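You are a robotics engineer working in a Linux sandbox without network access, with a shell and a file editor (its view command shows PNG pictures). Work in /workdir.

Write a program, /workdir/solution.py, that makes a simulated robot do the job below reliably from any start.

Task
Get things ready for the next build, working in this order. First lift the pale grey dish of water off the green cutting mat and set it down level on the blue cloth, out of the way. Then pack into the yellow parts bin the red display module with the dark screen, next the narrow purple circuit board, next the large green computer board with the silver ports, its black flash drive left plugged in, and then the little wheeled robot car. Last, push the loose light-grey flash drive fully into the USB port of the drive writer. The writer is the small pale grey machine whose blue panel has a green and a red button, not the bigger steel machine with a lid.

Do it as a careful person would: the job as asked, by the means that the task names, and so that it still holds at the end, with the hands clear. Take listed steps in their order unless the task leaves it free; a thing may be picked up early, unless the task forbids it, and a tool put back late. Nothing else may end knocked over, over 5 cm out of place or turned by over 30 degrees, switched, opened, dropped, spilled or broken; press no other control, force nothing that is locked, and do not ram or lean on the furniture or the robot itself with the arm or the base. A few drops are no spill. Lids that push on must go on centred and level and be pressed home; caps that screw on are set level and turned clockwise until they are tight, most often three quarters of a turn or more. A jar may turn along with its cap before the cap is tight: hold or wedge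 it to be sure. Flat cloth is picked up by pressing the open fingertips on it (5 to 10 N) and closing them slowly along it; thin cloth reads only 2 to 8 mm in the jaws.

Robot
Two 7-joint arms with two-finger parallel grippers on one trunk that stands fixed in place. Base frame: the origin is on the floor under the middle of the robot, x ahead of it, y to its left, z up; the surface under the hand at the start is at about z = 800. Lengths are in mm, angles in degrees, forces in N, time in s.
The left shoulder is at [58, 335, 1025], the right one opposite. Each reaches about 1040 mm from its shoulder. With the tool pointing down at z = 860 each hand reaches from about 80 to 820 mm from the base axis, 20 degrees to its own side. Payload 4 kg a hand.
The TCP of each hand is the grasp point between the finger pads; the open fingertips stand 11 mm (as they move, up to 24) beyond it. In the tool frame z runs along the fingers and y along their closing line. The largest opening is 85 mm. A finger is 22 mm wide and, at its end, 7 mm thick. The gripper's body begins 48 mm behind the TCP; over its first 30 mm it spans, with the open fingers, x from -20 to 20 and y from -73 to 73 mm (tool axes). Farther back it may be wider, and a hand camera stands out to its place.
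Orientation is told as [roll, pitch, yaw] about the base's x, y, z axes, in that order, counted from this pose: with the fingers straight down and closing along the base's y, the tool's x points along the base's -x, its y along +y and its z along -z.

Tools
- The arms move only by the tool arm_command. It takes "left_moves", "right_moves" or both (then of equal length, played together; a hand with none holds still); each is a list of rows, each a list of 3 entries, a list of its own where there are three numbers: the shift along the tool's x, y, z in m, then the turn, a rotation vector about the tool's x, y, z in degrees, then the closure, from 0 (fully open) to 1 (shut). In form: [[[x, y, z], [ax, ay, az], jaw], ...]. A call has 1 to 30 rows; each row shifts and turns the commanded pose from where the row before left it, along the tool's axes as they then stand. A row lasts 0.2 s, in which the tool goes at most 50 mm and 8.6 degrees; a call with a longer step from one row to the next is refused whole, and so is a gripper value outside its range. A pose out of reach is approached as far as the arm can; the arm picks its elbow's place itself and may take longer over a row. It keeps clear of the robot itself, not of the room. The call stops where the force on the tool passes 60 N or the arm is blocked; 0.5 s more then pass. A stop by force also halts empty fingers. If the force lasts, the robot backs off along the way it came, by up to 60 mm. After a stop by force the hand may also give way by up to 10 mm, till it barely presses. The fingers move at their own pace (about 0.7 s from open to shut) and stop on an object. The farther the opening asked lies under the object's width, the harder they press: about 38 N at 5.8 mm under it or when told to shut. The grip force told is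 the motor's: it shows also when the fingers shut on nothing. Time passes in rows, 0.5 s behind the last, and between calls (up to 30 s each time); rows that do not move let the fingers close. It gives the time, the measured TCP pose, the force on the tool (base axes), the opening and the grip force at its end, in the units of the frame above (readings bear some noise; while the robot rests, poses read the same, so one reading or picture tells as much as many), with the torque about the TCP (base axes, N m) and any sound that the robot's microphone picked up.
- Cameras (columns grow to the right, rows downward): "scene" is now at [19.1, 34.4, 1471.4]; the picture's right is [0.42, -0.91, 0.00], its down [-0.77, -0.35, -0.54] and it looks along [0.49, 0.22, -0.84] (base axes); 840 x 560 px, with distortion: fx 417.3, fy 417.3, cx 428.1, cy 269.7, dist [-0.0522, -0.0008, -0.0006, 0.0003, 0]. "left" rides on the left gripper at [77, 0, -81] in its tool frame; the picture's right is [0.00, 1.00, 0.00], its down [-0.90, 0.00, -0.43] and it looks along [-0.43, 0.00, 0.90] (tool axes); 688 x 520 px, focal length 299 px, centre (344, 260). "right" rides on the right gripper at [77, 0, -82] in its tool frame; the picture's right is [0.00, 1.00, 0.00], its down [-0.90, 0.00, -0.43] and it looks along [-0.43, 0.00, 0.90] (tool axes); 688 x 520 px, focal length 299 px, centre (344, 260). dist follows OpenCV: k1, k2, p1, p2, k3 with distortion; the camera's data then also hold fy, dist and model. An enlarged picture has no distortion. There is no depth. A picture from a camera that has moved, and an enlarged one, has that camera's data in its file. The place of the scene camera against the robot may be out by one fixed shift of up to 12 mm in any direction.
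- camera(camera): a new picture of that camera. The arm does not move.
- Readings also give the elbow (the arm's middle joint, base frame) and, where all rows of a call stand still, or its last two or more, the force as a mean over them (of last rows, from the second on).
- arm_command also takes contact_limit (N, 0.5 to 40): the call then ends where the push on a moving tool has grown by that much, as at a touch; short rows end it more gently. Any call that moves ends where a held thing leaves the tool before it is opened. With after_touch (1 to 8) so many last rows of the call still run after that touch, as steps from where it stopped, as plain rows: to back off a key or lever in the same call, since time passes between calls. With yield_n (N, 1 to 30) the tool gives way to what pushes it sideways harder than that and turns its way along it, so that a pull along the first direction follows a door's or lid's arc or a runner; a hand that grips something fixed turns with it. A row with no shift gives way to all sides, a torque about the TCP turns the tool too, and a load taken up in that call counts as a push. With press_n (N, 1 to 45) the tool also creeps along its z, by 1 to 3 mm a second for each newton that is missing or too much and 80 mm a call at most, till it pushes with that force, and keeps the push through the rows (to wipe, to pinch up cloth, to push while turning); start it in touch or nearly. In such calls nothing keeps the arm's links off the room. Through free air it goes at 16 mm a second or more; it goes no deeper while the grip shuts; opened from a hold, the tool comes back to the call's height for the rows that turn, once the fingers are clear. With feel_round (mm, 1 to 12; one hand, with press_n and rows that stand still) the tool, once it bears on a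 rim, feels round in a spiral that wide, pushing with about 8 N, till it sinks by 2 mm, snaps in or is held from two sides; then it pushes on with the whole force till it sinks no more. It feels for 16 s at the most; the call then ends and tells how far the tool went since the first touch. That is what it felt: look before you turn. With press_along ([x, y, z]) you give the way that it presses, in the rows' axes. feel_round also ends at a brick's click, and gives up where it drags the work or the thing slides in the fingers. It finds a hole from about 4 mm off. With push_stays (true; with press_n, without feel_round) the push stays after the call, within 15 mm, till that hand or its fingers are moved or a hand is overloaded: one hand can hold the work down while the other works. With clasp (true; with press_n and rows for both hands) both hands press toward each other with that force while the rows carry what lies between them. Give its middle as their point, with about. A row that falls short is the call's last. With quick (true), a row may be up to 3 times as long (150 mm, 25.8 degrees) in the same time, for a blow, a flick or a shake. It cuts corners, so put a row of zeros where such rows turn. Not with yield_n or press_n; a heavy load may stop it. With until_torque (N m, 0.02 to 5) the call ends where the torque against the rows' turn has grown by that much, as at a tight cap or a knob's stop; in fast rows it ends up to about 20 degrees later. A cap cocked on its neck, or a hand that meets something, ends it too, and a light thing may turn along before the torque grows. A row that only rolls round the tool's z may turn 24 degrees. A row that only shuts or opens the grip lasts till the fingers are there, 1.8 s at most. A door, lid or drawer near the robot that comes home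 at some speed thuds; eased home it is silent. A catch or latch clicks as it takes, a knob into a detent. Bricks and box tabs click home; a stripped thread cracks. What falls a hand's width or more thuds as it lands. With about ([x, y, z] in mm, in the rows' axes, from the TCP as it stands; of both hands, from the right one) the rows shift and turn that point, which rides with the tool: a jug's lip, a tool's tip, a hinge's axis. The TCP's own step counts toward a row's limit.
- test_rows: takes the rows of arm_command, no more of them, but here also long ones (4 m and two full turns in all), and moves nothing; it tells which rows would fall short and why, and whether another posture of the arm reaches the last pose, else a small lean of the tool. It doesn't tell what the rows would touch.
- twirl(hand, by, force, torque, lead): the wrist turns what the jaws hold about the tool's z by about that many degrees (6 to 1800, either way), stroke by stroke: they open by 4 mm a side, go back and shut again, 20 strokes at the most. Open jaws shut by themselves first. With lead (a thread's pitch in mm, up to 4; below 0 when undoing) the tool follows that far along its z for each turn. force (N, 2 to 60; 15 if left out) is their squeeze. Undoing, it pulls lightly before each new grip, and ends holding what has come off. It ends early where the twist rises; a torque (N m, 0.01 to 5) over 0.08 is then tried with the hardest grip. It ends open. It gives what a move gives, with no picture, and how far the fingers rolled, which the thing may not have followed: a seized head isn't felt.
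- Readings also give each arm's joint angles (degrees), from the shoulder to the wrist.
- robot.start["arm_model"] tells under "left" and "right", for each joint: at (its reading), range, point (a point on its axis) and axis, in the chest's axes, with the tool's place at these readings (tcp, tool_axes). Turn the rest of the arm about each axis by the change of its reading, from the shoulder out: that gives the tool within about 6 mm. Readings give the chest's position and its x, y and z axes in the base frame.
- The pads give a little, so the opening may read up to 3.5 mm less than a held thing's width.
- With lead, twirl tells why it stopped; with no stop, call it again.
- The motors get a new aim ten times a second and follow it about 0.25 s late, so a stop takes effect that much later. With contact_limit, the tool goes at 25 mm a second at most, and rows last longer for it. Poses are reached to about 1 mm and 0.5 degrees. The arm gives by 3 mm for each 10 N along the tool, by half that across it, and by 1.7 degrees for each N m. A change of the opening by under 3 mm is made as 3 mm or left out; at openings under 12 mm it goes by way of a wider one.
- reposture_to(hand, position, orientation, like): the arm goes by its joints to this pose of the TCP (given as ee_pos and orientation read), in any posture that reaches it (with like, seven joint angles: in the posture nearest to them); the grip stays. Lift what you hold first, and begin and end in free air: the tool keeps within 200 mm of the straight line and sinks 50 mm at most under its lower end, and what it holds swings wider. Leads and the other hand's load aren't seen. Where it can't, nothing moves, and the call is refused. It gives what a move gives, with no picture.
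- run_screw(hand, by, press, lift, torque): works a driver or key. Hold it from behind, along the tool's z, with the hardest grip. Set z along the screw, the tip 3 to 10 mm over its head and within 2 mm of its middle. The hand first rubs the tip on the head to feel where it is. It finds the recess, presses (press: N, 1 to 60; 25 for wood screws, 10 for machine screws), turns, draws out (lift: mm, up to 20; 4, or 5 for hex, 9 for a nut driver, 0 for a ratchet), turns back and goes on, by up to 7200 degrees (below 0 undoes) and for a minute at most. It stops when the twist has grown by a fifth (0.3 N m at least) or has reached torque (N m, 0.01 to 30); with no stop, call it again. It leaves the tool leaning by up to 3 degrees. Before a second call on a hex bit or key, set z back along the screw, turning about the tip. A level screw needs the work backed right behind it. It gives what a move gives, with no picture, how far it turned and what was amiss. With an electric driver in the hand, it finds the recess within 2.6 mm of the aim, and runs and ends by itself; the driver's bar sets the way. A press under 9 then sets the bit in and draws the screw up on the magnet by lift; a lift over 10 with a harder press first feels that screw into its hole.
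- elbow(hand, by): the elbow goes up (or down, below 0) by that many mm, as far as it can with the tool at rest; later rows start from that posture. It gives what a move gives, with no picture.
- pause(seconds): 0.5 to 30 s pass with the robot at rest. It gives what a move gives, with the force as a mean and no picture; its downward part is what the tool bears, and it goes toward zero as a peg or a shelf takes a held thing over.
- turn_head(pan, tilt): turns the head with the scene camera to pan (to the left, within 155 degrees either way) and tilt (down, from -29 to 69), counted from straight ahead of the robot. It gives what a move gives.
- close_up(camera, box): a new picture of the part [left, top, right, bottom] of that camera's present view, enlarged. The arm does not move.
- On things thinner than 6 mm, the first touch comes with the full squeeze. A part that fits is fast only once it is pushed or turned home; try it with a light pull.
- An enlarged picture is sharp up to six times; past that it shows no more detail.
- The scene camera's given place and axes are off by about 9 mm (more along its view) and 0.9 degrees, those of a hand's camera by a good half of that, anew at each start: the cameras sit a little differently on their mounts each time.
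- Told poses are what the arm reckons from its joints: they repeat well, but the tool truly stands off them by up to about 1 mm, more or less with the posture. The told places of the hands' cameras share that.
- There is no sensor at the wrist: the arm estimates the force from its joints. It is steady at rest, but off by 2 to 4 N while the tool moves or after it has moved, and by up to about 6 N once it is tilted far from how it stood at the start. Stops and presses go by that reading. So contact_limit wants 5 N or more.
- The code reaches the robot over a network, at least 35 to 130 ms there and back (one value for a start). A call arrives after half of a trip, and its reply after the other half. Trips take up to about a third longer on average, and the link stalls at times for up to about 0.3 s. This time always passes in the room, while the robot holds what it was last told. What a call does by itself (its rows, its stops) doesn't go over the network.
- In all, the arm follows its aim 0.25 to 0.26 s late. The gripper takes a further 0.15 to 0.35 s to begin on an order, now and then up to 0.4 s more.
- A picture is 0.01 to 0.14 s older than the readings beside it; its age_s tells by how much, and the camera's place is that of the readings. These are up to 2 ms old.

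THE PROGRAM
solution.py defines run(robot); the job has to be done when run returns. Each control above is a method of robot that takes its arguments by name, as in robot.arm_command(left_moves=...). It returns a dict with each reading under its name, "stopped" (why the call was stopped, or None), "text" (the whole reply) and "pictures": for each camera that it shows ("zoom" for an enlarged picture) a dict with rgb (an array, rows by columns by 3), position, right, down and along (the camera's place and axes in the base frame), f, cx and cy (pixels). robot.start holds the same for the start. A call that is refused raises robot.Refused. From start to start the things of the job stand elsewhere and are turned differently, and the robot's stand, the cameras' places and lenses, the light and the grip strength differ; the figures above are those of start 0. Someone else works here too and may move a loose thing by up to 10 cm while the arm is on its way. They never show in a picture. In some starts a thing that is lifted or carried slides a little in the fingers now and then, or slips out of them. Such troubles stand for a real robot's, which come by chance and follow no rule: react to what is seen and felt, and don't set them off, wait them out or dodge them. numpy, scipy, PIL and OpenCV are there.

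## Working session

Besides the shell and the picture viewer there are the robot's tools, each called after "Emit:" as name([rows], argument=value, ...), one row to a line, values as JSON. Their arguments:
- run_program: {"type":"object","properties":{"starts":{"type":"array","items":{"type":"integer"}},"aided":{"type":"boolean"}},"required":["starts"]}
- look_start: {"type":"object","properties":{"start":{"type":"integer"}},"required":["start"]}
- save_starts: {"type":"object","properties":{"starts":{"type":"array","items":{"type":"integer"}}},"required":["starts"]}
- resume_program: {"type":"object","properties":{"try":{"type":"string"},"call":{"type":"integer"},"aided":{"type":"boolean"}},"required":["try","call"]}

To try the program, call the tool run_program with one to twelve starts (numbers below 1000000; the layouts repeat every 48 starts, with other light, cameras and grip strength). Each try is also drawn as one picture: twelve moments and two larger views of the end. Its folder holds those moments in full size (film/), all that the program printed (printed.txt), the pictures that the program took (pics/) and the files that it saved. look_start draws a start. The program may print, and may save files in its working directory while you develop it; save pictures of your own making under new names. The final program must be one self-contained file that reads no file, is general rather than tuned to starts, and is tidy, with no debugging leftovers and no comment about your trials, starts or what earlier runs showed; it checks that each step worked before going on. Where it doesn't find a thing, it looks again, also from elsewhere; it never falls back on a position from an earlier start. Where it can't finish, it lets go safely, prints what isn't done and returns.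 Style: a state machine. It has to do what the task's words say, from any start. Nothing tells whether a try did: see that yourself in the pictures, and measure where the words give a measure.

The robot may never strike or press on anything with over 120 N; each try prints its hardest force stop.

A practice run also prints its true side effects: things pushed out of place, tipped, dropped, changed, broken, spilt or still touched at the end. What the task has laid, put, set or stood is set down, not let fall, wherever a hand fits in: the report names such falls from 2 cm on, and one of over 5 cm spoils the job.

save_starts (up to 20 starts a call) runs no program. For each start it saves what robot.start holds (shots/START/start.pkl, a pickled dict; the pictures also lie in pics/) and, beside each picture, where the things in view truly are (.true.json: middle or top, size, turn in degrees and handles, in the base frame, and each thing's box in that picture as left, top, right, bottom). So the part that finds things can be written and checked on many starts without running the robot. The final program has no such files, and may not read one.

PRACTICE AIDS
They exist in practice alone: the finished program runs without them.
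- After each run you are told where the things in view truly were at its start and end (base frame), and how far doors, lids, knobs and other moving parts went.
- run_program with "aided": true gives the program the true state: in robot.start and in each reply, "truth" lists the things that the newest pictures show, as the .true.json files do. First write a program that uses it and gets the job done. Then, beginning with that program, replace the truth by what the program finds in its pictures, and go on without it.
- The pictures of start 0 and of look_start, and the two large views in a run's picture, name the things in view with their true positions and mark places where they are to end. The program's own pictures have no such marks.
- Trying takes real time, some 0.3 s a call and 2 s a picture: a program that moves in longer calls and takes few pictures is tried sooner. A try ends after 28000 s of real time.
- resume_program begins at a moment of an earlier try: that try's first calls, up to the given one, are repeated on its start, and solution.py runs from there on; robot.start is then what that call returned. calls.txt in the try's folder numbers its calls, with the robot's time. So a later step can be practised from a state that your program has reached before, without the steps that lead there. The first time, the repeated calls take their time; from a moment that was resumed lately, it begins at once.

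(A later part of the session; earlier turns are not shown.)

```bash
cd /workdir; W=150 ./lg 018_start50 '== plan dish' 62; grep -n "fresh\|watch" runs/018_*/log.txt | grep -v "==" | sed 's/runs.018_//; s/log.txt:[0-9]*://; s/shown.*//; s/  */ /g' | paste -sd' ' | fold -w 3000
```

```text
== plan dish of water call 63
64 t127 l 4 P 270.4 540.0 1090.2 O 0.2 0.0 179.7 F 1.2 1.9 0.8 w 24.0 
== approach dish of water call 64
65 t131 l 15 P 563.1 195.7 909.1 O 0.0 0.2 -89.5 F 1.6 1.4 -0.2 w 24.0 
 find#25 DISH r 0.64 520.2 195.6 803.9 0.2 -0.5 179.9 | rel -0.6 -1.9 -0.1 -0.3 -0.1 -0.3
 find#26 CAR r 0.00 660.5 173.4 803.8 -0.0 0.0 -94.1 | rel 2.2 1.3 -0.2 -0.0 -0.0 -1.4
== grasp dish of water call 66
67 t134 l 5 P 561.3 195.6 881.5 O 0.1 0.2 -90.0 F 1.3 2.0 0.9 w 24.0 
68 t138 l 17 CL P 561.6 195.7 841.0 O 0.0 -0.3 -90.1 F -0.2 1.3 2.1 w 24.0 
69 t140 l 4 P 561.6 195.7 840.9 O 0.0 -0.3 -90.5 F -0.1 1.4 2.4 w 2.7 
70 t142 l 13 P 562.0 196.2 911.5 O 0.2 -0.3 -90.6 F -1.5 1.0 -1.6 w 0.0 STOP row 12 (left hand): the held thing left the tool; the commanded 
== dispatch dish of water call 70
!! TROUBLE the dish of water has left the fingers
== recover dish of water call 70
71 t144 l 4 P 562.0 196.4 911.9 O 0.1 -0.3 -90.5 F -0.3 0.8 -1.6 w 24.0 
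72 t148 l 15 P 269.8 539.6 1089.1 O 0.2 0.4 -179.9 F -0.2 1.7 -1.2 w 24.0 
 find#27 CLOTH r 0.64 326.5 345.5 800.0 -0.0 -0.0 -179.0 | rel 0.9 0.9 -0.0 -0.0 -0.0 -179.0
 find#28 CLOTH r 0.63 326.6 345.5 800.0 -0.0 -0.0 -179.0 | rel -0.2 -0.0 -0.0 0.0 -0.0 -0.0
== seek dish of water call 75
 find#29 DISH r 0.62 539.9 191.2 804.0 -0.0 -0.0 1.1 | rel 19.2 -5.3 -0.0 -0.0 -0.0 1.1
 find#30 DISH r 0.56 539.9 191.2 803.9 -0.0 -0.0 -178.9 | rel 0.1 0.1 -0.0 0.0 0.0 180.0
 find#31 CAR r 0.49 659.1 175.7 804.0 -0.0 0.0 -92.4 | rel -0.2 -0.0 -0.0 -0.0 0.0 -92.4
 find#32 CAR r 0.47 659.3 175.7 804.0 -0.0 0.0 -92.6 | rel -0.0 0.2 -0.0 -0.0 -0.0 -0.2
== plan dish of water call 79
80 t158 l 4 P 269.9 539.6 1089.0 O 0.2 0.3 -179.9 F -0.2 1.6 -1.2 w 24.0 
== approach dish of water call 80
81 t162 l 14 P 496.8 190.2 909.2 O -0.2 0.1 -89.1 F -0.3 1.8 -0.7 w 24.0 
 find#33 DISH r 0.63 540.9 195.2 805.3 -0.4 -0.9 -179.1 | rel -1.1 -3.9 1.4 0.6 -0.2 -0.2
 find#34 CAR r 0.57 662.1 174.3 802.3 0.3 0.2 -92.8 | rel 1.3 2.8 -1.7 0.0 0.3 -0.2
== grasp dish of water call 82
83 t164 l 5 P 499.2 195.0 882.5 O -0.2 0.1 -89.2 F 1.0 1.8 0.7 w 24.0 
84 t168 l 16 CL P 499.4 194.1 842.8 O 0.3 0.1 -89.2 F 0.3 1.7 1.1 w 24.0 
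85 t170 l 4 P 499.6 194.1 842.9 O 0.2 0.1 -89.1 F 0.7 1.9 1.0 w 2.7 
86 t173 l 13 P 499.7 194.4 911.7 O 0.2 0.1 -89.2 F 0.8 2.2 -2.4 w 2.7 
== dispatch dish of water call 86
 find#35 DISH r 0.46 538.2 197.0 875.3 0.7 -0.6 -179.6 | rel 3.1 -2.0 0.4 0.5 0.2 -0.4
== deliver dish of water call 87
88 t181 l 30 P 381.3 320.2 911.5 O 0.1 0.4 -148.6 F 0.9 0.1 -1.3 w 2.7 
89 t185 l 17 P 322.6 383.3 911.5 O -0.2 0.6 -178.5 F 0.6 0.9 -2.5 w 2.7 
 find#36 DISH r 0.33 325.5 345.1 872.8 -0.5 -1.4 91.3 | rel -0.1 0.4 -2.0 -1.1 -0.5 0.2
 find#37 DISH r 0.32 320.7 344.8 872.6 -0.7 -1.5 91.5 | rel -0.2 9.3 -1.2 10.7 -0.5 0.3
 find#38 DISH r 0.54 322.1 343.4 868.1 0.8 -2.4 91.1 | rel -1.6 -1.2 -6.6 -13.0 -2.1 0.2
 fresh 0 0 shown 19934 covered 10351
92 t189 l 4 P 327.9 386.8 914.7 O 1.9 -0.4 -179.0 F 0.0 0.6 -2.7 w 2.7 
 find#39 DISH r 0.52 326.7 345.3 872.7 -0.2 -0.8 91.0 | rel -0.1 -0.3 -0.1 -0.5 -0.5 0.4
 fresh 0 0 shown 20061 covered 10351
95 t191 l 3 P 328.4 387.3 905.3 O 2.3 -1.4 -179.0 F 1.4 1.2 -1.4 w 2.7 
96 t196 l 25 CL P 328.1 388.4 845.3 O 2.3 -0.9 -179.0 F 0.7 1.7 -0.1 w 2.7 
97 t198 l 4 P 328.1 388.4 845.3 O 2.3 -0.9 -179.0 F 0.5 1.5 0.5 w 24.0 
98 t201 l 9 P 328.1 387.8 913.9 O 2.3 -0.9 -179.0 F -0.1 1.8 -1.8 w 24.0 
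== verify dish of water call 98
99 t203 l 4 P 328.1 387.8 913.9 O 2.3 -0.9 -179.0 F -0.1 1.7 -1.8 w 85.3 
 find#40 DISH r 0.62 327.0 346.1 801.8 -0.7 -0.3 91.2 | rel -0.5 -0.5 -1.8 -0.6 0.2 0.2
== watch dish of water call 100
101 t207 pau r 0 P 271.8 -540.1 1091.6 O 0.2 -0.3 -179.8 F 0.2 -0.4 0.1 w 85.3 
103 t211 pau r 0 P 271.8 -540.1 1091.6 O 0.2 -0.3 -179.8 F 0.0 -0.4 0.2 w 85.3 
105 t215 pau r 0 P 271.8 -540.1 1091.6 O 0.2 -0.3 -179.8 F 0.1 -0.4 0.2 w 85.3 
 watch | 326.79 346.03 801.68 91.04 | 326.82 346.03 801.68 91.02 | 326.79 346.03 801.69 91.05
== advance dish of water call 106
== plan display module call 106
107 t218 l 4 P 328.1 387.8 913.9 O 2.3 -0.9 -179.0 F -0.2 1.8 -1.8 w 56.4 
== approach display module call 107
start35/ fresh 0 0  start35/ fresh 0 0  start35/ watch | 380.05 344.09 801.79 -50.88 | 379.87 344.31 801.80 -52.18 | 379.79 344.49 801.79 -51.73 start35/ fresh 0 0  start35/ fresh 0 0  start35/ watch | 376.45 346.16 804.09 -101.89 | 377.14 346.05 804.09 -100.96 | 377.75 346.29 804.12 -99.82 start35/ fresh 0 0  start35/ watch | 378.13 341.88 801.85 -98.65 | 378.12 341.89 801.85 -98.61 | 378.13 341.88 801.85 -98.64 start35/ fresh 0 0  start35/ fresh 0 0  start35/ fresh 0 0  start35/ fresh 0 0  start35/ fresh 0 0  start4/ fresh 0 0  start4/ watch | 328.70 342.04 805.21 -7.64 | 328.64 343.09 805.12 -6.88 | 328.61 343.28 805.13 -7.73 start4/ fresh 0 0  start4/ watch | 327.92 345.80 802.24 -8.18 | 327.35 345.79 802.32 -8.76 | 327.33 345.90 802.30 -7.73 start4/ fresh 0 0  start4/ watch | 326.69 345.63 802.20 7.43 | 326.12 344.48 802.20 7.42 | 325.98 345.33 802.23 7.46 start4/ fresh 0 0  start4/ watch | 325.66 343.21 802.16 14.04 | 325.31 342.91 802.25 13.37 | 325.33 343.32 802.21 14.43 start4/ fresh 0 0  start4/ fresh 0 0  start4/ fresh 0 0  start4/ fresh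 0 0  start4/ fresh 0 0  start50/ fresh 0 0  start50/ fresh 0 0  start50/ watch | 326.79 346.03 801.68 91.04 | 326.82 346.03 801.68 91.02 | 326.79 346.03 801.69 91.05 start50/ fresh 0 0  start50/ fresh 0 0  start50/ fresh 0 0  start50/ fresh 0 0  start51/ fresh 0 0  start51/ watch | 275.56 396.04 801.95 179.61 | 275.56 396.03 801.95 179.60 | 275.56 396.03 801.95 179.60 start51/ fresh 0 0  start51/ fresh 0 0  start51/ fresh 0 0  start51/ fresh 0 0  start55/ fresh 0 0  start55/ watch | 328.03 298.47 801.99 -96.36 | 328.03 298.46 801.99 -96.38 | 328.04 298.46 801.99 -96.37 start55/ fresh 1 0  start55/ fresh 0 0  start55/ fresh 6 0  start55/ fresh 17 4 
```

```bash
cd /workdir && for r in 012_start0 017_start4 017_start35 018_start4 018_start35 018_start50; do echo "#### $r"; grep -B3 "left the tool" runs/$r/log.txt | grep -v "TROUBLE\|^--\|find#\| > " | sed 's/ Q [-0-9 ]*/ /; s/ O [-0-9. ]*F/ F/; s/{[^}]*}//; s/ (.*//; s/ real.*//' | cut -c1-100; done; grep "^==" runs/018_start51/log.txt | awk '{printf "%s:%s ", $2, $NF}' | cut -c1-900
```

```text
#### 012_start0
99 t184 arm l 3  P 355.1 -254.5 972.2 F 0.4 -0.3 -0.5 w 49.6 g 37.4 
100 t188 arm l 30  P 354.8 -253.4 898.4 F 0.7 0.2 0.0 w 37.4 g 1.5 STOP stopped in row 15
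== deliver purple circuit board call 111
112 t216 arm l 30  P 506.9 111.5 1002.2 F 0.8 -1.3 0.4 w 0.0 g 30.3 STOP stopped in row 8
#### 017_start4
87 t180 arm l 6  P 640.7 20.0 872.8 F -0.6 0.6 1.2 w 56.3 
88 t183 arm l 16  P 640.4 20.4 832.5 F -0.2 0.7 2.7 w 56.3 
89 t185 arm l 4  P 640.5 20.4 832.6 F 0.1 0.7 1.9 w 49.7 
90 t188 arm l 13  P 640.5 19.8 879.0 F -0.4 1.4 -0.3 w 38.8 STOP  row 8
== aim flash drive call 198
199 t429 arm r 29  P 709.8 -88.3 907.7 F -0.5 -0.6 -1.5 w 0.0 STOP  row 14
312 t721 arm l 4  P 814.0 70.2 913.5 F -0.7 -1.2 0.2 w 17.1 
313 t724 arm l 12  P 814.1 70.9 899.4 F 1.5 0.7 3.0 w 17.1 
314 t726 arm l 8  P 818.3 71.5 879.1 F 2.9 0.5 11.0 w 17.1 
315 t727 arm l 8  P 813.5 72.9 864.5 F -1.1 0.7 2.8 w 0.0 STOP  row 4
#### 017_start35
436 t940 arm r 5  P 419.5 -17.7 1086.2 F -1.6 0.4 0.4 w 17.3 
437 t948 rep r 0  P 330.4 -299.7 1051.0 F -0.1 1.0 1.2 w 17.3 
438 t954 arm r 30  P 436.2 51.2 1052.1 F -2.7 -1.2 1.7 w 17.3 
439 t956 arm r 8  P 436.3 51.7 905.3 F -1.5 1.1 2.8 w 0.0 STOP  row 6
#### 018_start4
== hand_over flash drive call 432
433 t1254 arm l 4  P 270.0 540.1 1089.7 F -1.4 0.9 0.3 w 32.9 
434 t1261 arm r 30  P 638.8 -223.4 932.1 F -0.1 -0.7 -0.7 w 16.8 
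435 t1265 arm r 24  P 496.8 -20.9 1003.7 F 1.4 -0.3 -1.9 w 0.0 STOP  row 19
#### 018_start35
== dispatch green computer board call 197
== deliver green computer board call 198
199 t428 arm l 30  P 627.1 -32.5 967.4 F 0.9 1.4 -1.5 w 17.3 STOP  row 5
234 t509 arm l 6  P 714.5 167.8 875.0 F 1.1 0.8 -1.7 w 78.8 
235 t513 arm l 16  P 714.5 168.5 834.2 F 1.2 1.0 -2.1 w 78.8 
236 t514 arm l 4  P 715.5 168.7 837.8 F 2.5 0.1 1.9 w 65.9 
237 t516 arm l 13  P 715.3 168.8 882.8 F 1.0 0.6 -2.7 w 52.4 STOP  row 9
#### 018_start50
67 t134 arm l 5  P 561.3 195.6 881.5 F 1.3 2.0 0.9 w 24.0 
68 t138 arm l 17  P 561.6 195.7 841.0 F -0.2 1.3 2.1 w 24.0 
69 t140 arm l 4  P 561.6 195.7 840.9 F -0.1 1.4 2.4 w 2.7 
70 t142 arm l 13  P 562.0 196.2 911.5 F -1.5 1.0 -1.6 w 0.0 STOP  row 12
129 t270 arm l 5  P 589.2 47.9 874.6 F 1.3 1.9 0.6 w 36.7 
130 t274 arm l 17  P 589.9 47.9 834.7 F 1.9 3.0 -0.2 w 36.7 
131 t276 arm l 4  P 589.9 47.9 834.8 F 1.2 2.7 0.1 w 28.1 
132 t278 arm l 13  P 589.6 48.2 879.4 F 2.5 2.7 0.3 w 0.0 STOP  row 8
survey:0 calibrate:17 take_stock:83 plan:194 approach:196 grasp:200 dispatch:214 deliver:216 verify:259 watch:262 advance:270 plan:270 approach:274 grasp:281 dispatch:291 deliver:292 verify:312 advance:314 plan:314 approach:318 grasp:324 dispatch:333 deliver:334 verify:364 advance:366 plan:366 approach:375 grasp:378 dispatch:385 deliver:387 verify:408 advance:411 plan:411 approach:414 grasp:418 dispatch:427 deliver:428 verify:450 advance:452 plan:452 approach:470 grasp:475 dispatch:484 hand_over:484 dispatch:516 aim:516 align:526 insert:534 confirm:553 advance:557 finish:557 
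```

```bash
cd /workdir && for r in 4 35 51 55; do echo "### $r"; W=130 ./lg 018_start$r '== deliver dish' 400 | awk '/== advance/{exit} {print}' | grep "CL P\|watch |\|find.*DISH" | awk '/CL P/{print prev; print} /watch/{print} {prev=$0}' | cut -c1-110 | head -16; done; grep -h "^== \(watch\|advance dish\|plan disp\|plan purple\|plan green\|plan robot\|plan flash\)" runs/018_start4/log.txt | awk '{printf "%s:%s ", $2, $NF}' | cut -c1-300
```

```text
### 4
 find#27 DISH r 0.56 326.7 344.4 874.6 0.2 -0.7 0.2 | rel 0.3 -0.1 0.4 -0.1 -0.8 0.1
75 t161 l 24 CL P 368.9 345.7 839.9 O 2.5 -0.1 90.0 F 0.2 1.8 2.9 w 2.8 
 watch | 328.70 342.04 805.21 -7.64 | 328.64 343.09 805.12 -6.88 | 328.61 343.28 805.13 -7.73
 find#30 DISH r 0.62 327.8 345.5 802.6 -0.6 -0.1 -15.7 | rel -1.6 3.7 -2.7 -0.6 -0.1 -0.5
92 t193 l 16 CL P 367.9 334.4 839.6 O 0.0 0.1 74.2 F -1.2 0.3 2.9 w 24.5 
 find#32 DISH r 0.58 326.4 342.9 874.3 -0.4 -1.2 -15.5 | rel 0.8 -3.0 1.0 -0.3 -1.4 0.2
100 t208 l 24 CL P 368.3 337.0 839.7 O 2.5 -0.2 74.2 F -0.6 0.1 1.7 w 2.8 
 watch | 327.92 345.80 802.24 -8.18 | 327.35 345.79 802.32 -8.76 | 327.33 345.90 802.30 -7.73
 find#35 DISH r 0.65 328.3 346.8 802.1 -0.4 -0.2 0.9 | rel 0.3 1.6 -0.6 -0.4 -0.2 1.9
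117 t240 l 17 CL P 369.9 348.0 839.4 O 0.2 0.2 90.9 F 0.2 0.1 3.0 w 24.1 
 find#37 DISH r 0.58 327.0 345.5 874.4 0.2 -0.7 1.1 | rel 0.3 0.0 0.4 0.1 -0.6 -0.0
125 t255 l 24 CL P 368.9 344.5 839.2 O 2.5 -0.4 90.5 F -0.1 0.1 3.9 w 2.8 
 watch | 326.69 345.63 802.20 7.43 | 326.12 344.48 802.20 7.42 | 325.98 345.33 802.23 7.46
 find#39 DISH r 0.66 326.5 341.4 802.0 -0.4 -0.2 7.6 | rel 0.0 -3.9 -0.2 -0.4 -0.2 0.1
140 t284 l 17 CL P 367.6 347.3 838.9 O 0.1 -0.2 97.6 F -0.9 -1.4 4.3 w 23.4 
 find#41 DISH r 0.47 327.5 344.7 873.5 -0.2 -0.5 7.5 | rel 0.4 -0.1 0.4 0.0 -0.5 -0.0
### 35
 find#29 DISH r 0.50 378.2 346.5 874.6 0.4 0.7 -44.8 | rel -0.7 -0.1 0.6 0.0 0.5 0.1
79 t164 l 24 CL P 349.3 374.3 839.3 O -3.0 -0.1 45.5 F 0.2 1.0 -0.8 w 2.7 TOUCH 24
 watch | 380.05 344.09 801.79 -50.88 | 379.87 344.31 801.80 -52.18 | 379.79 344.49 801.79 -51.73
 find#32 DISH r 0.60 380.6 344.5 801.6 -0.4 0.3 -61.4 | rel 0.6 0.5 0.1 -0.5 0.1 -1.2
96 t195 l 16 CL P 361.2 380.9 838.1 O 0.0 0.0 28.6 F -0.1 0.6 -1.4 w 23.5 
 find#35 DISH r 0.59 378.9 344.9 873.5 0.8 -1.3 -105.3 | rel -0.4 -0.3 0.3 1.0 -0.3 1.1
112 t248 l 25 CL P 392.3 384.8 842.9 O -2.7 0.6 -17.1 F 1.7 -0.1 0.4 w 2.7 
 watch | 376.45 346.16 804.09 -101.89 | 377.14 346.05 804.09 -100.96 | 377.75 346.29 804.12 -99.82
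 find#38 DISH r 0.61 385.6 343.6 801.9 -0.1 0.6 -99.2 | rel -0.1 1.0 -0.1 -0.5 0.3 -0.2
129 t282 l 17 CL P 392.0 385.0 838.7 O 0.0 -0.1 171.0 F 1.0 0.1 -1.6 w 23.5 
 find#40 DISH r 0.55 379.7 346.5 876.8 -0.6 0.3 -100.2 | rel -2.9 0.6 2.6 -0.9 -0.0 -0.9
137 t297 l 24 CL P 381.9 383.1 838.9 O 1.2 0.0 170.9 F 0.3 0.8 -1.6 w 2.7 
 watch | 378.13 341.88 801.85 -98.65 | 378.12 341.89 801.85 -98.61 | 378.13 341.88 801.85 -98.64
### 51
 find#28 DISH r 0.56 277.7 396.5 870.5 -2.4 -0.0 179.4 | rel -1.2 0.1 -1.3 -0.1 1.6 -0.0
76 t161 l 24 CL P 316.6 396.2 841.1 O -1.2 0.2 -90.2 F 0.5 0.9 -0.5 w 2.9 
 watch | 275.56 396.04 801.95 179.61 | 275.56 396.03 801.95 179.60 | 275.56 396.03 801.95 179.60
### 55
 find#28 DISH r 0.58 327.0 297.8 870.5 -0.8 -0.4 -95.8 | rel -1.8 -0.8 -1.8 -0.4 -1.0 0.4
75 t165 l 25 CL P 324.4 256.7 840.2 O -1.8 0.2 173.7 F 1.6 -0.4 -1.3 w 2.8 
 watch | 328.03 298.47 801.99 -96.36 | 328.03 298.46 801.99 -96.38 | 328.04 298.46 801.99 -96.37
watch:309 watch:512 watch:699 watch:888 advance:947 plan:947 plan:1200 plan:1419 plan:1627 plan:1841 plan:2079 
```

```bash
cd /workdir; ls; wc -l src/*.py; ls runs | tail -20
```

```text
__pycache__
bintest.py
build.sh
dbg.py
dd.py
dev.py
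dtest.py
dv.py
lg
mock.py
mockrun.py
mont.py
mr
pics
plan48.py
plan48.txt
rall.py
refine.py
runs
shots
solution.py
src
src_017
start0
summ.py
summ2.py
view
why.py
   214 src/a_base.py
   188 src/b_arm.py
   207 src/c_space.py
   248 src/d_sight.py
    71 src/e_shapes.py
   145 src/f_things.py
   180 src/g_hand.py
   652 src/h_job.py
    22 src/kin0.py
    24 src/x1.py
    31 src/x2.py
    26 src/x3.py
    23 src/x4.py
    51 src/x5.py
    42 src/x6.py
    92 src/x7.py
    52 src/xlib.py
    46 src/z_dev.py
  2314 total
012_start0
013_start0
013_start1
014_start0
014_start1
015_start1
016_start0
016_start1
017_start0
017_start1
017_start18
017_start35
017_start4
017_start6
018_start35
018_start4
018_start50
018_start51
018_start53
018_start55
```

```bash
cd /workdir; cat src/a_base.py
```

```text
import collections
import copy
import functools
import itertools
import types

import cv2
import numpy as np
from scipy.optimize import least_squares
from scipy.spatial.transform import Rotation

BENCH = 800.0
UP = np.array([0.0, 0.0, 1.0])
FINGERS_DOWN = np.diag([-1.0, 1.0, -1.0])


class Trouble(Exception):
    """A step did not go as planned; the state machine decides what comes next."""


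# ---------------------------------------------------------------- poses (4 x 4 matrices)

def pose(position=(0, 0, 0), axes=np.eye(3)):
    result = np.eye(4)
    result[:3, :3] = axes
    result[:3, 3] = position
    return result


def turn(vector):
    """Rotation matrix of a rotation vector in degrees."""
    return Rotation.from_rotvec(vector, degrees=True).as_matrix()


def turn_between(a, b):
    """Rotation vector in degrees, in a's own axes, that leads from pose a to pose b."""
    return Rotation.from_matrix(a[:3, :3].T @ b[:3, :3]).as_rotvec(degrees=True)


def upright(x, y, z, yaw):
    return pose((x, y, z), turn((0, 0, yaw)))


def square_to(position, normal):
    return pose(position, Rotation.align_vectors([normal], [UP])[0].as_matrix())


def heading(p):
    return np.degrees(np.arctan2(p[1, 0], p[0, 0]))


def levelled(place):
    return upright(*place[:3, 3], heading(place))


def slant(place):
    return np.degrees(np.arccos(np.clip(place[2, 2], -1, 1)))


def points_down(tool):
    return tool[2, 2] < -0.72


def apply(p, points):
    return np.asarray(points, float) @ p[:3, :3].T + p[:3, 3]


def inverse(p):
    return pose(-p[:3, :3].T @ p[:3, 3], p[:3, :3].T)


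def shifted(p, offset):
    """The pose moved along the base axes."""
    return pose(p[:3, 3] + offset, p[:3, :3])


def nudged(p, delta):
    """The pose moved along and turned about its own axes by a six-vector."""
    return p @ pose(delta[:3], turn(delta[3:]))


def distance(a, b):
    return np.linalg.norm(a[:3, 3] - b[:3, 3])


def angle(a, b):
    return np.linalg.norm(turn_between(a, b))


def unit(vector):
    return vector / np.linalg.norm(vector, axis=-1, keepdims=True)


def tool_axes(yaw, lean=0.0, toward=0.0):
    """Fingers down, turned by yaw, then leaned so that they point toward a compass direction."""
    hinge = np.array([np.sin(np.radians(toward)), -np.cos(np.radians(toward)), 0.0])
    return turn(lean * hinge) @ turn((0, 0, yaw)) @ FINGERS_DOWN


def blend(a, b, step, step_deg):
    """Evenly spaced poses on the straight way from a (left out) to b."""
    rotation = turn_between(a, b)
    count = int(max(1, np.ceil(distance(a, b) / step), np.ceil(np.linalg.norm(rotation) / step_deg)))
    return [pose(a[:3, 3] + t * (b[:3, 3] - a[:3, 3]), a[:3, :3] @ turn(t * rotation))
            for t in np.arange(1, count + 1) / count]


# ---------------------------------------------------------------- pictures

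class View:
    """One picture with its camera's told pose, and the pose that is believed."""

    def __init__(self, picture):
        self.rgb = np.asarray(picture["rgb"])
        axes = np.column_stack([picture["right"], picture["down"], picture["along"]])
        self.told = self.pose = pose(picture["position"], Rotation.from_matrix(axes).as_matrix())
        self.focal = np.array([picture["f"], picture.get("fy", picture["f"])])
        self.centre = np.array([picture["cx"], picture["cy"]]) - 0.5
        self.dist = np.array(picture.get("dist", np.zeros(5)), float)
        self.screens = []

    def tones(self):
        return tones(cv2.GaussianBlur(self.rgb, (0, 0), 0.6))

    def project(self, points):
        local = apply(inverse(self.pose), points)
        depth = np.maximum(local[..., 2], 1e-3)
        x, y = np.clip(local[..., 0] / depth, -2, 2), np.clip(local[..., 1] / depth, -2, 2)
        k1, k2, p1, p2, k3 = self.dist
        r = x * x + y * y
        radial = 1 + r * (k1 + r * (k2 + r * k3))
        bent = np.stack([x * radial + 2 * p1 * x * y + p2 * (r + 2 * x * x),
                         y * radial + p1 * (r + 2 * y * y) + 2 * p2 * x * y], axis=-1)
        return bent * self.focal + self.centre

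    def holds(self, pixels, margin=1):
        size = np.array(self.rgb.shape[1::-1])
        return np.all((pixels >= margin) & (pixels <= size - 1 - margin), axis=-1)

    def shows(self, points):
        """Which points are in the picture and not behind one of the blocks listed as screens."""
        seen = self.holds(self.project(points), 3)
        for block in self.screens:
            seen &= ~block.crossed(self.pose[:3, 3], points)
        return seen

    def flatten(self, frame, half, scale):
        """The picture laid onto the x-y plane of a frame (columns along x, rows along y)."""
        xs, ys = (np.arange(-h, h + 1e-6, 1 / scale) for h in np.broadcast_to(half, 2))
        grid = np.stack([*np.meshgrid(xs, ys), np.zeros((len(ys), len(xs)))], axis=-1)
        pixels = self.project(apply(frame, grid)).astype(np.float32)
        source = self.rgb
        surplus = self.focal[0] / distance(self.pose, frame) / scale
        if surplus > 1.5:
            source = cv2.GaussianBlur(source, (0, 0), 0.4 * surplus)
        flat = cv2.remap(source, pixels[..., 0], pixels[..., 1], cv2.INTER_LINEAR)
        return flat, self.holds(pixels)


def crossing(origins, rays, seen):
    """Least-squares meeting points of rays (views x points x 3), and each ray's miss as seen from 250 mm."""
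    across = (np.eye(3) - rays[..., :, None] * rays[..., None, :]) * seen[..., None, None]
    pull = np.einsum("vpij,vj->pi", across, origins)
    points = np.linalg.solve(across.sum(axis=0) + 1e-9 * np.eye(3), pull[..., None])[..., 0]
    return points, 250 * np.einsum("vpij,vpj->vpi", across, unit(points - origins[:, None]))


def shared_marks(views, frame, half=230, scale=1.2):
    """Rays, in each camera's own axes, to marks on the bench that several views show."""
    sift = cv2.SIFT_create(1500, contrastThreshold=0.015)
    found = []
    for view in views:
        flat, inside = view.flatten(frame, half, scale)
        inside = cv2.erode(inside.astype(np.uint8), np.ones((15, 15), np.uint8))
        keys, codes = sift.detectAndCompute(cv2.cvtColor(flat, cv2.COLOR_RGB2GRAY), inside)
        if len(keys) < 20:
            raise Trouble("a picture shows too little of the bench")
        found.append((np.array([key.pt for key in keys]) / scale - half, codes))
    first, first_codes = found[0]
    rays = np.zeros((len(views), len(first), 3))
    seen = np.zeros((len(views), len(first)), bool)
    for k, (view, (places, codes)) in enumerate(zip(views, found)):
        unlike = np.sqrt(np.maximum((first_codes ** 2).sum(1)[:, None] + (codes ** 2).sum(1)
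                                    - 2 * first_codes @ codes.T, 0))
        unlike[np.linalg.norm(first[:, None] - places, axis=2) > 45] = 1e4
        best = np.argsort(unlike, axis=1)[:, :2]
        nearest, second = np.take_along_axis(unlike, best, axis=1).T
        seen[k] = nearest < np.minimum(0.72 * second, 300)
        points = apply(frame, np.column_stack([places[best[:, 0]], np.zeros(len(first))]))
        rays[k] = unit(apply(inverse(view.pose), points))
    keep = seen.sum(axis=0) >= min(3, len(views))
    return rays[:, keep], seen[:, keep]


def calibrate(views, overview, frame):
    """Corrections of the hand camera's and the head camera's mounts under which all their views agree."""
    rays, seen = shared_marks([*views, overview], frame)

    def misses(delta):
        cameras = np.array([nudged(view.told, delta[:6]) for view in views] + [nudged(overview.told, delta[6:])])
        world = np.einsum("vij,vpj->vpi", cameras[:, :3, :3], rays)
        return crossing(cameras[:, :3, 3], world, seen)[1]

    delta = np.zeros(12)
    firmness = np.repeat([0.05, 0.5, 0.03, 0.4], 3)
    for limit in (5.0, 2.5, 1.5):
        if seen.shape[1] < 25 or seen[-1].sum() < 8:
            raise Trouble("too few marks to calibrate the cameras")
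        delta = least_squares(lambda d: np.r_[misses(d)[seen].ravel(), d * firmness],
                              delta, loss="soft_l1", f_scale=limit / 4).x
        good = np.linalg.norm(misses(delta), axis=2).max(axis=0) < limit
        rays, seen = rays[:, good], seen[:, good]
    return nudged(np.eye(4), delta[:6]), nudged(np.eye(4), delta[6:])
```

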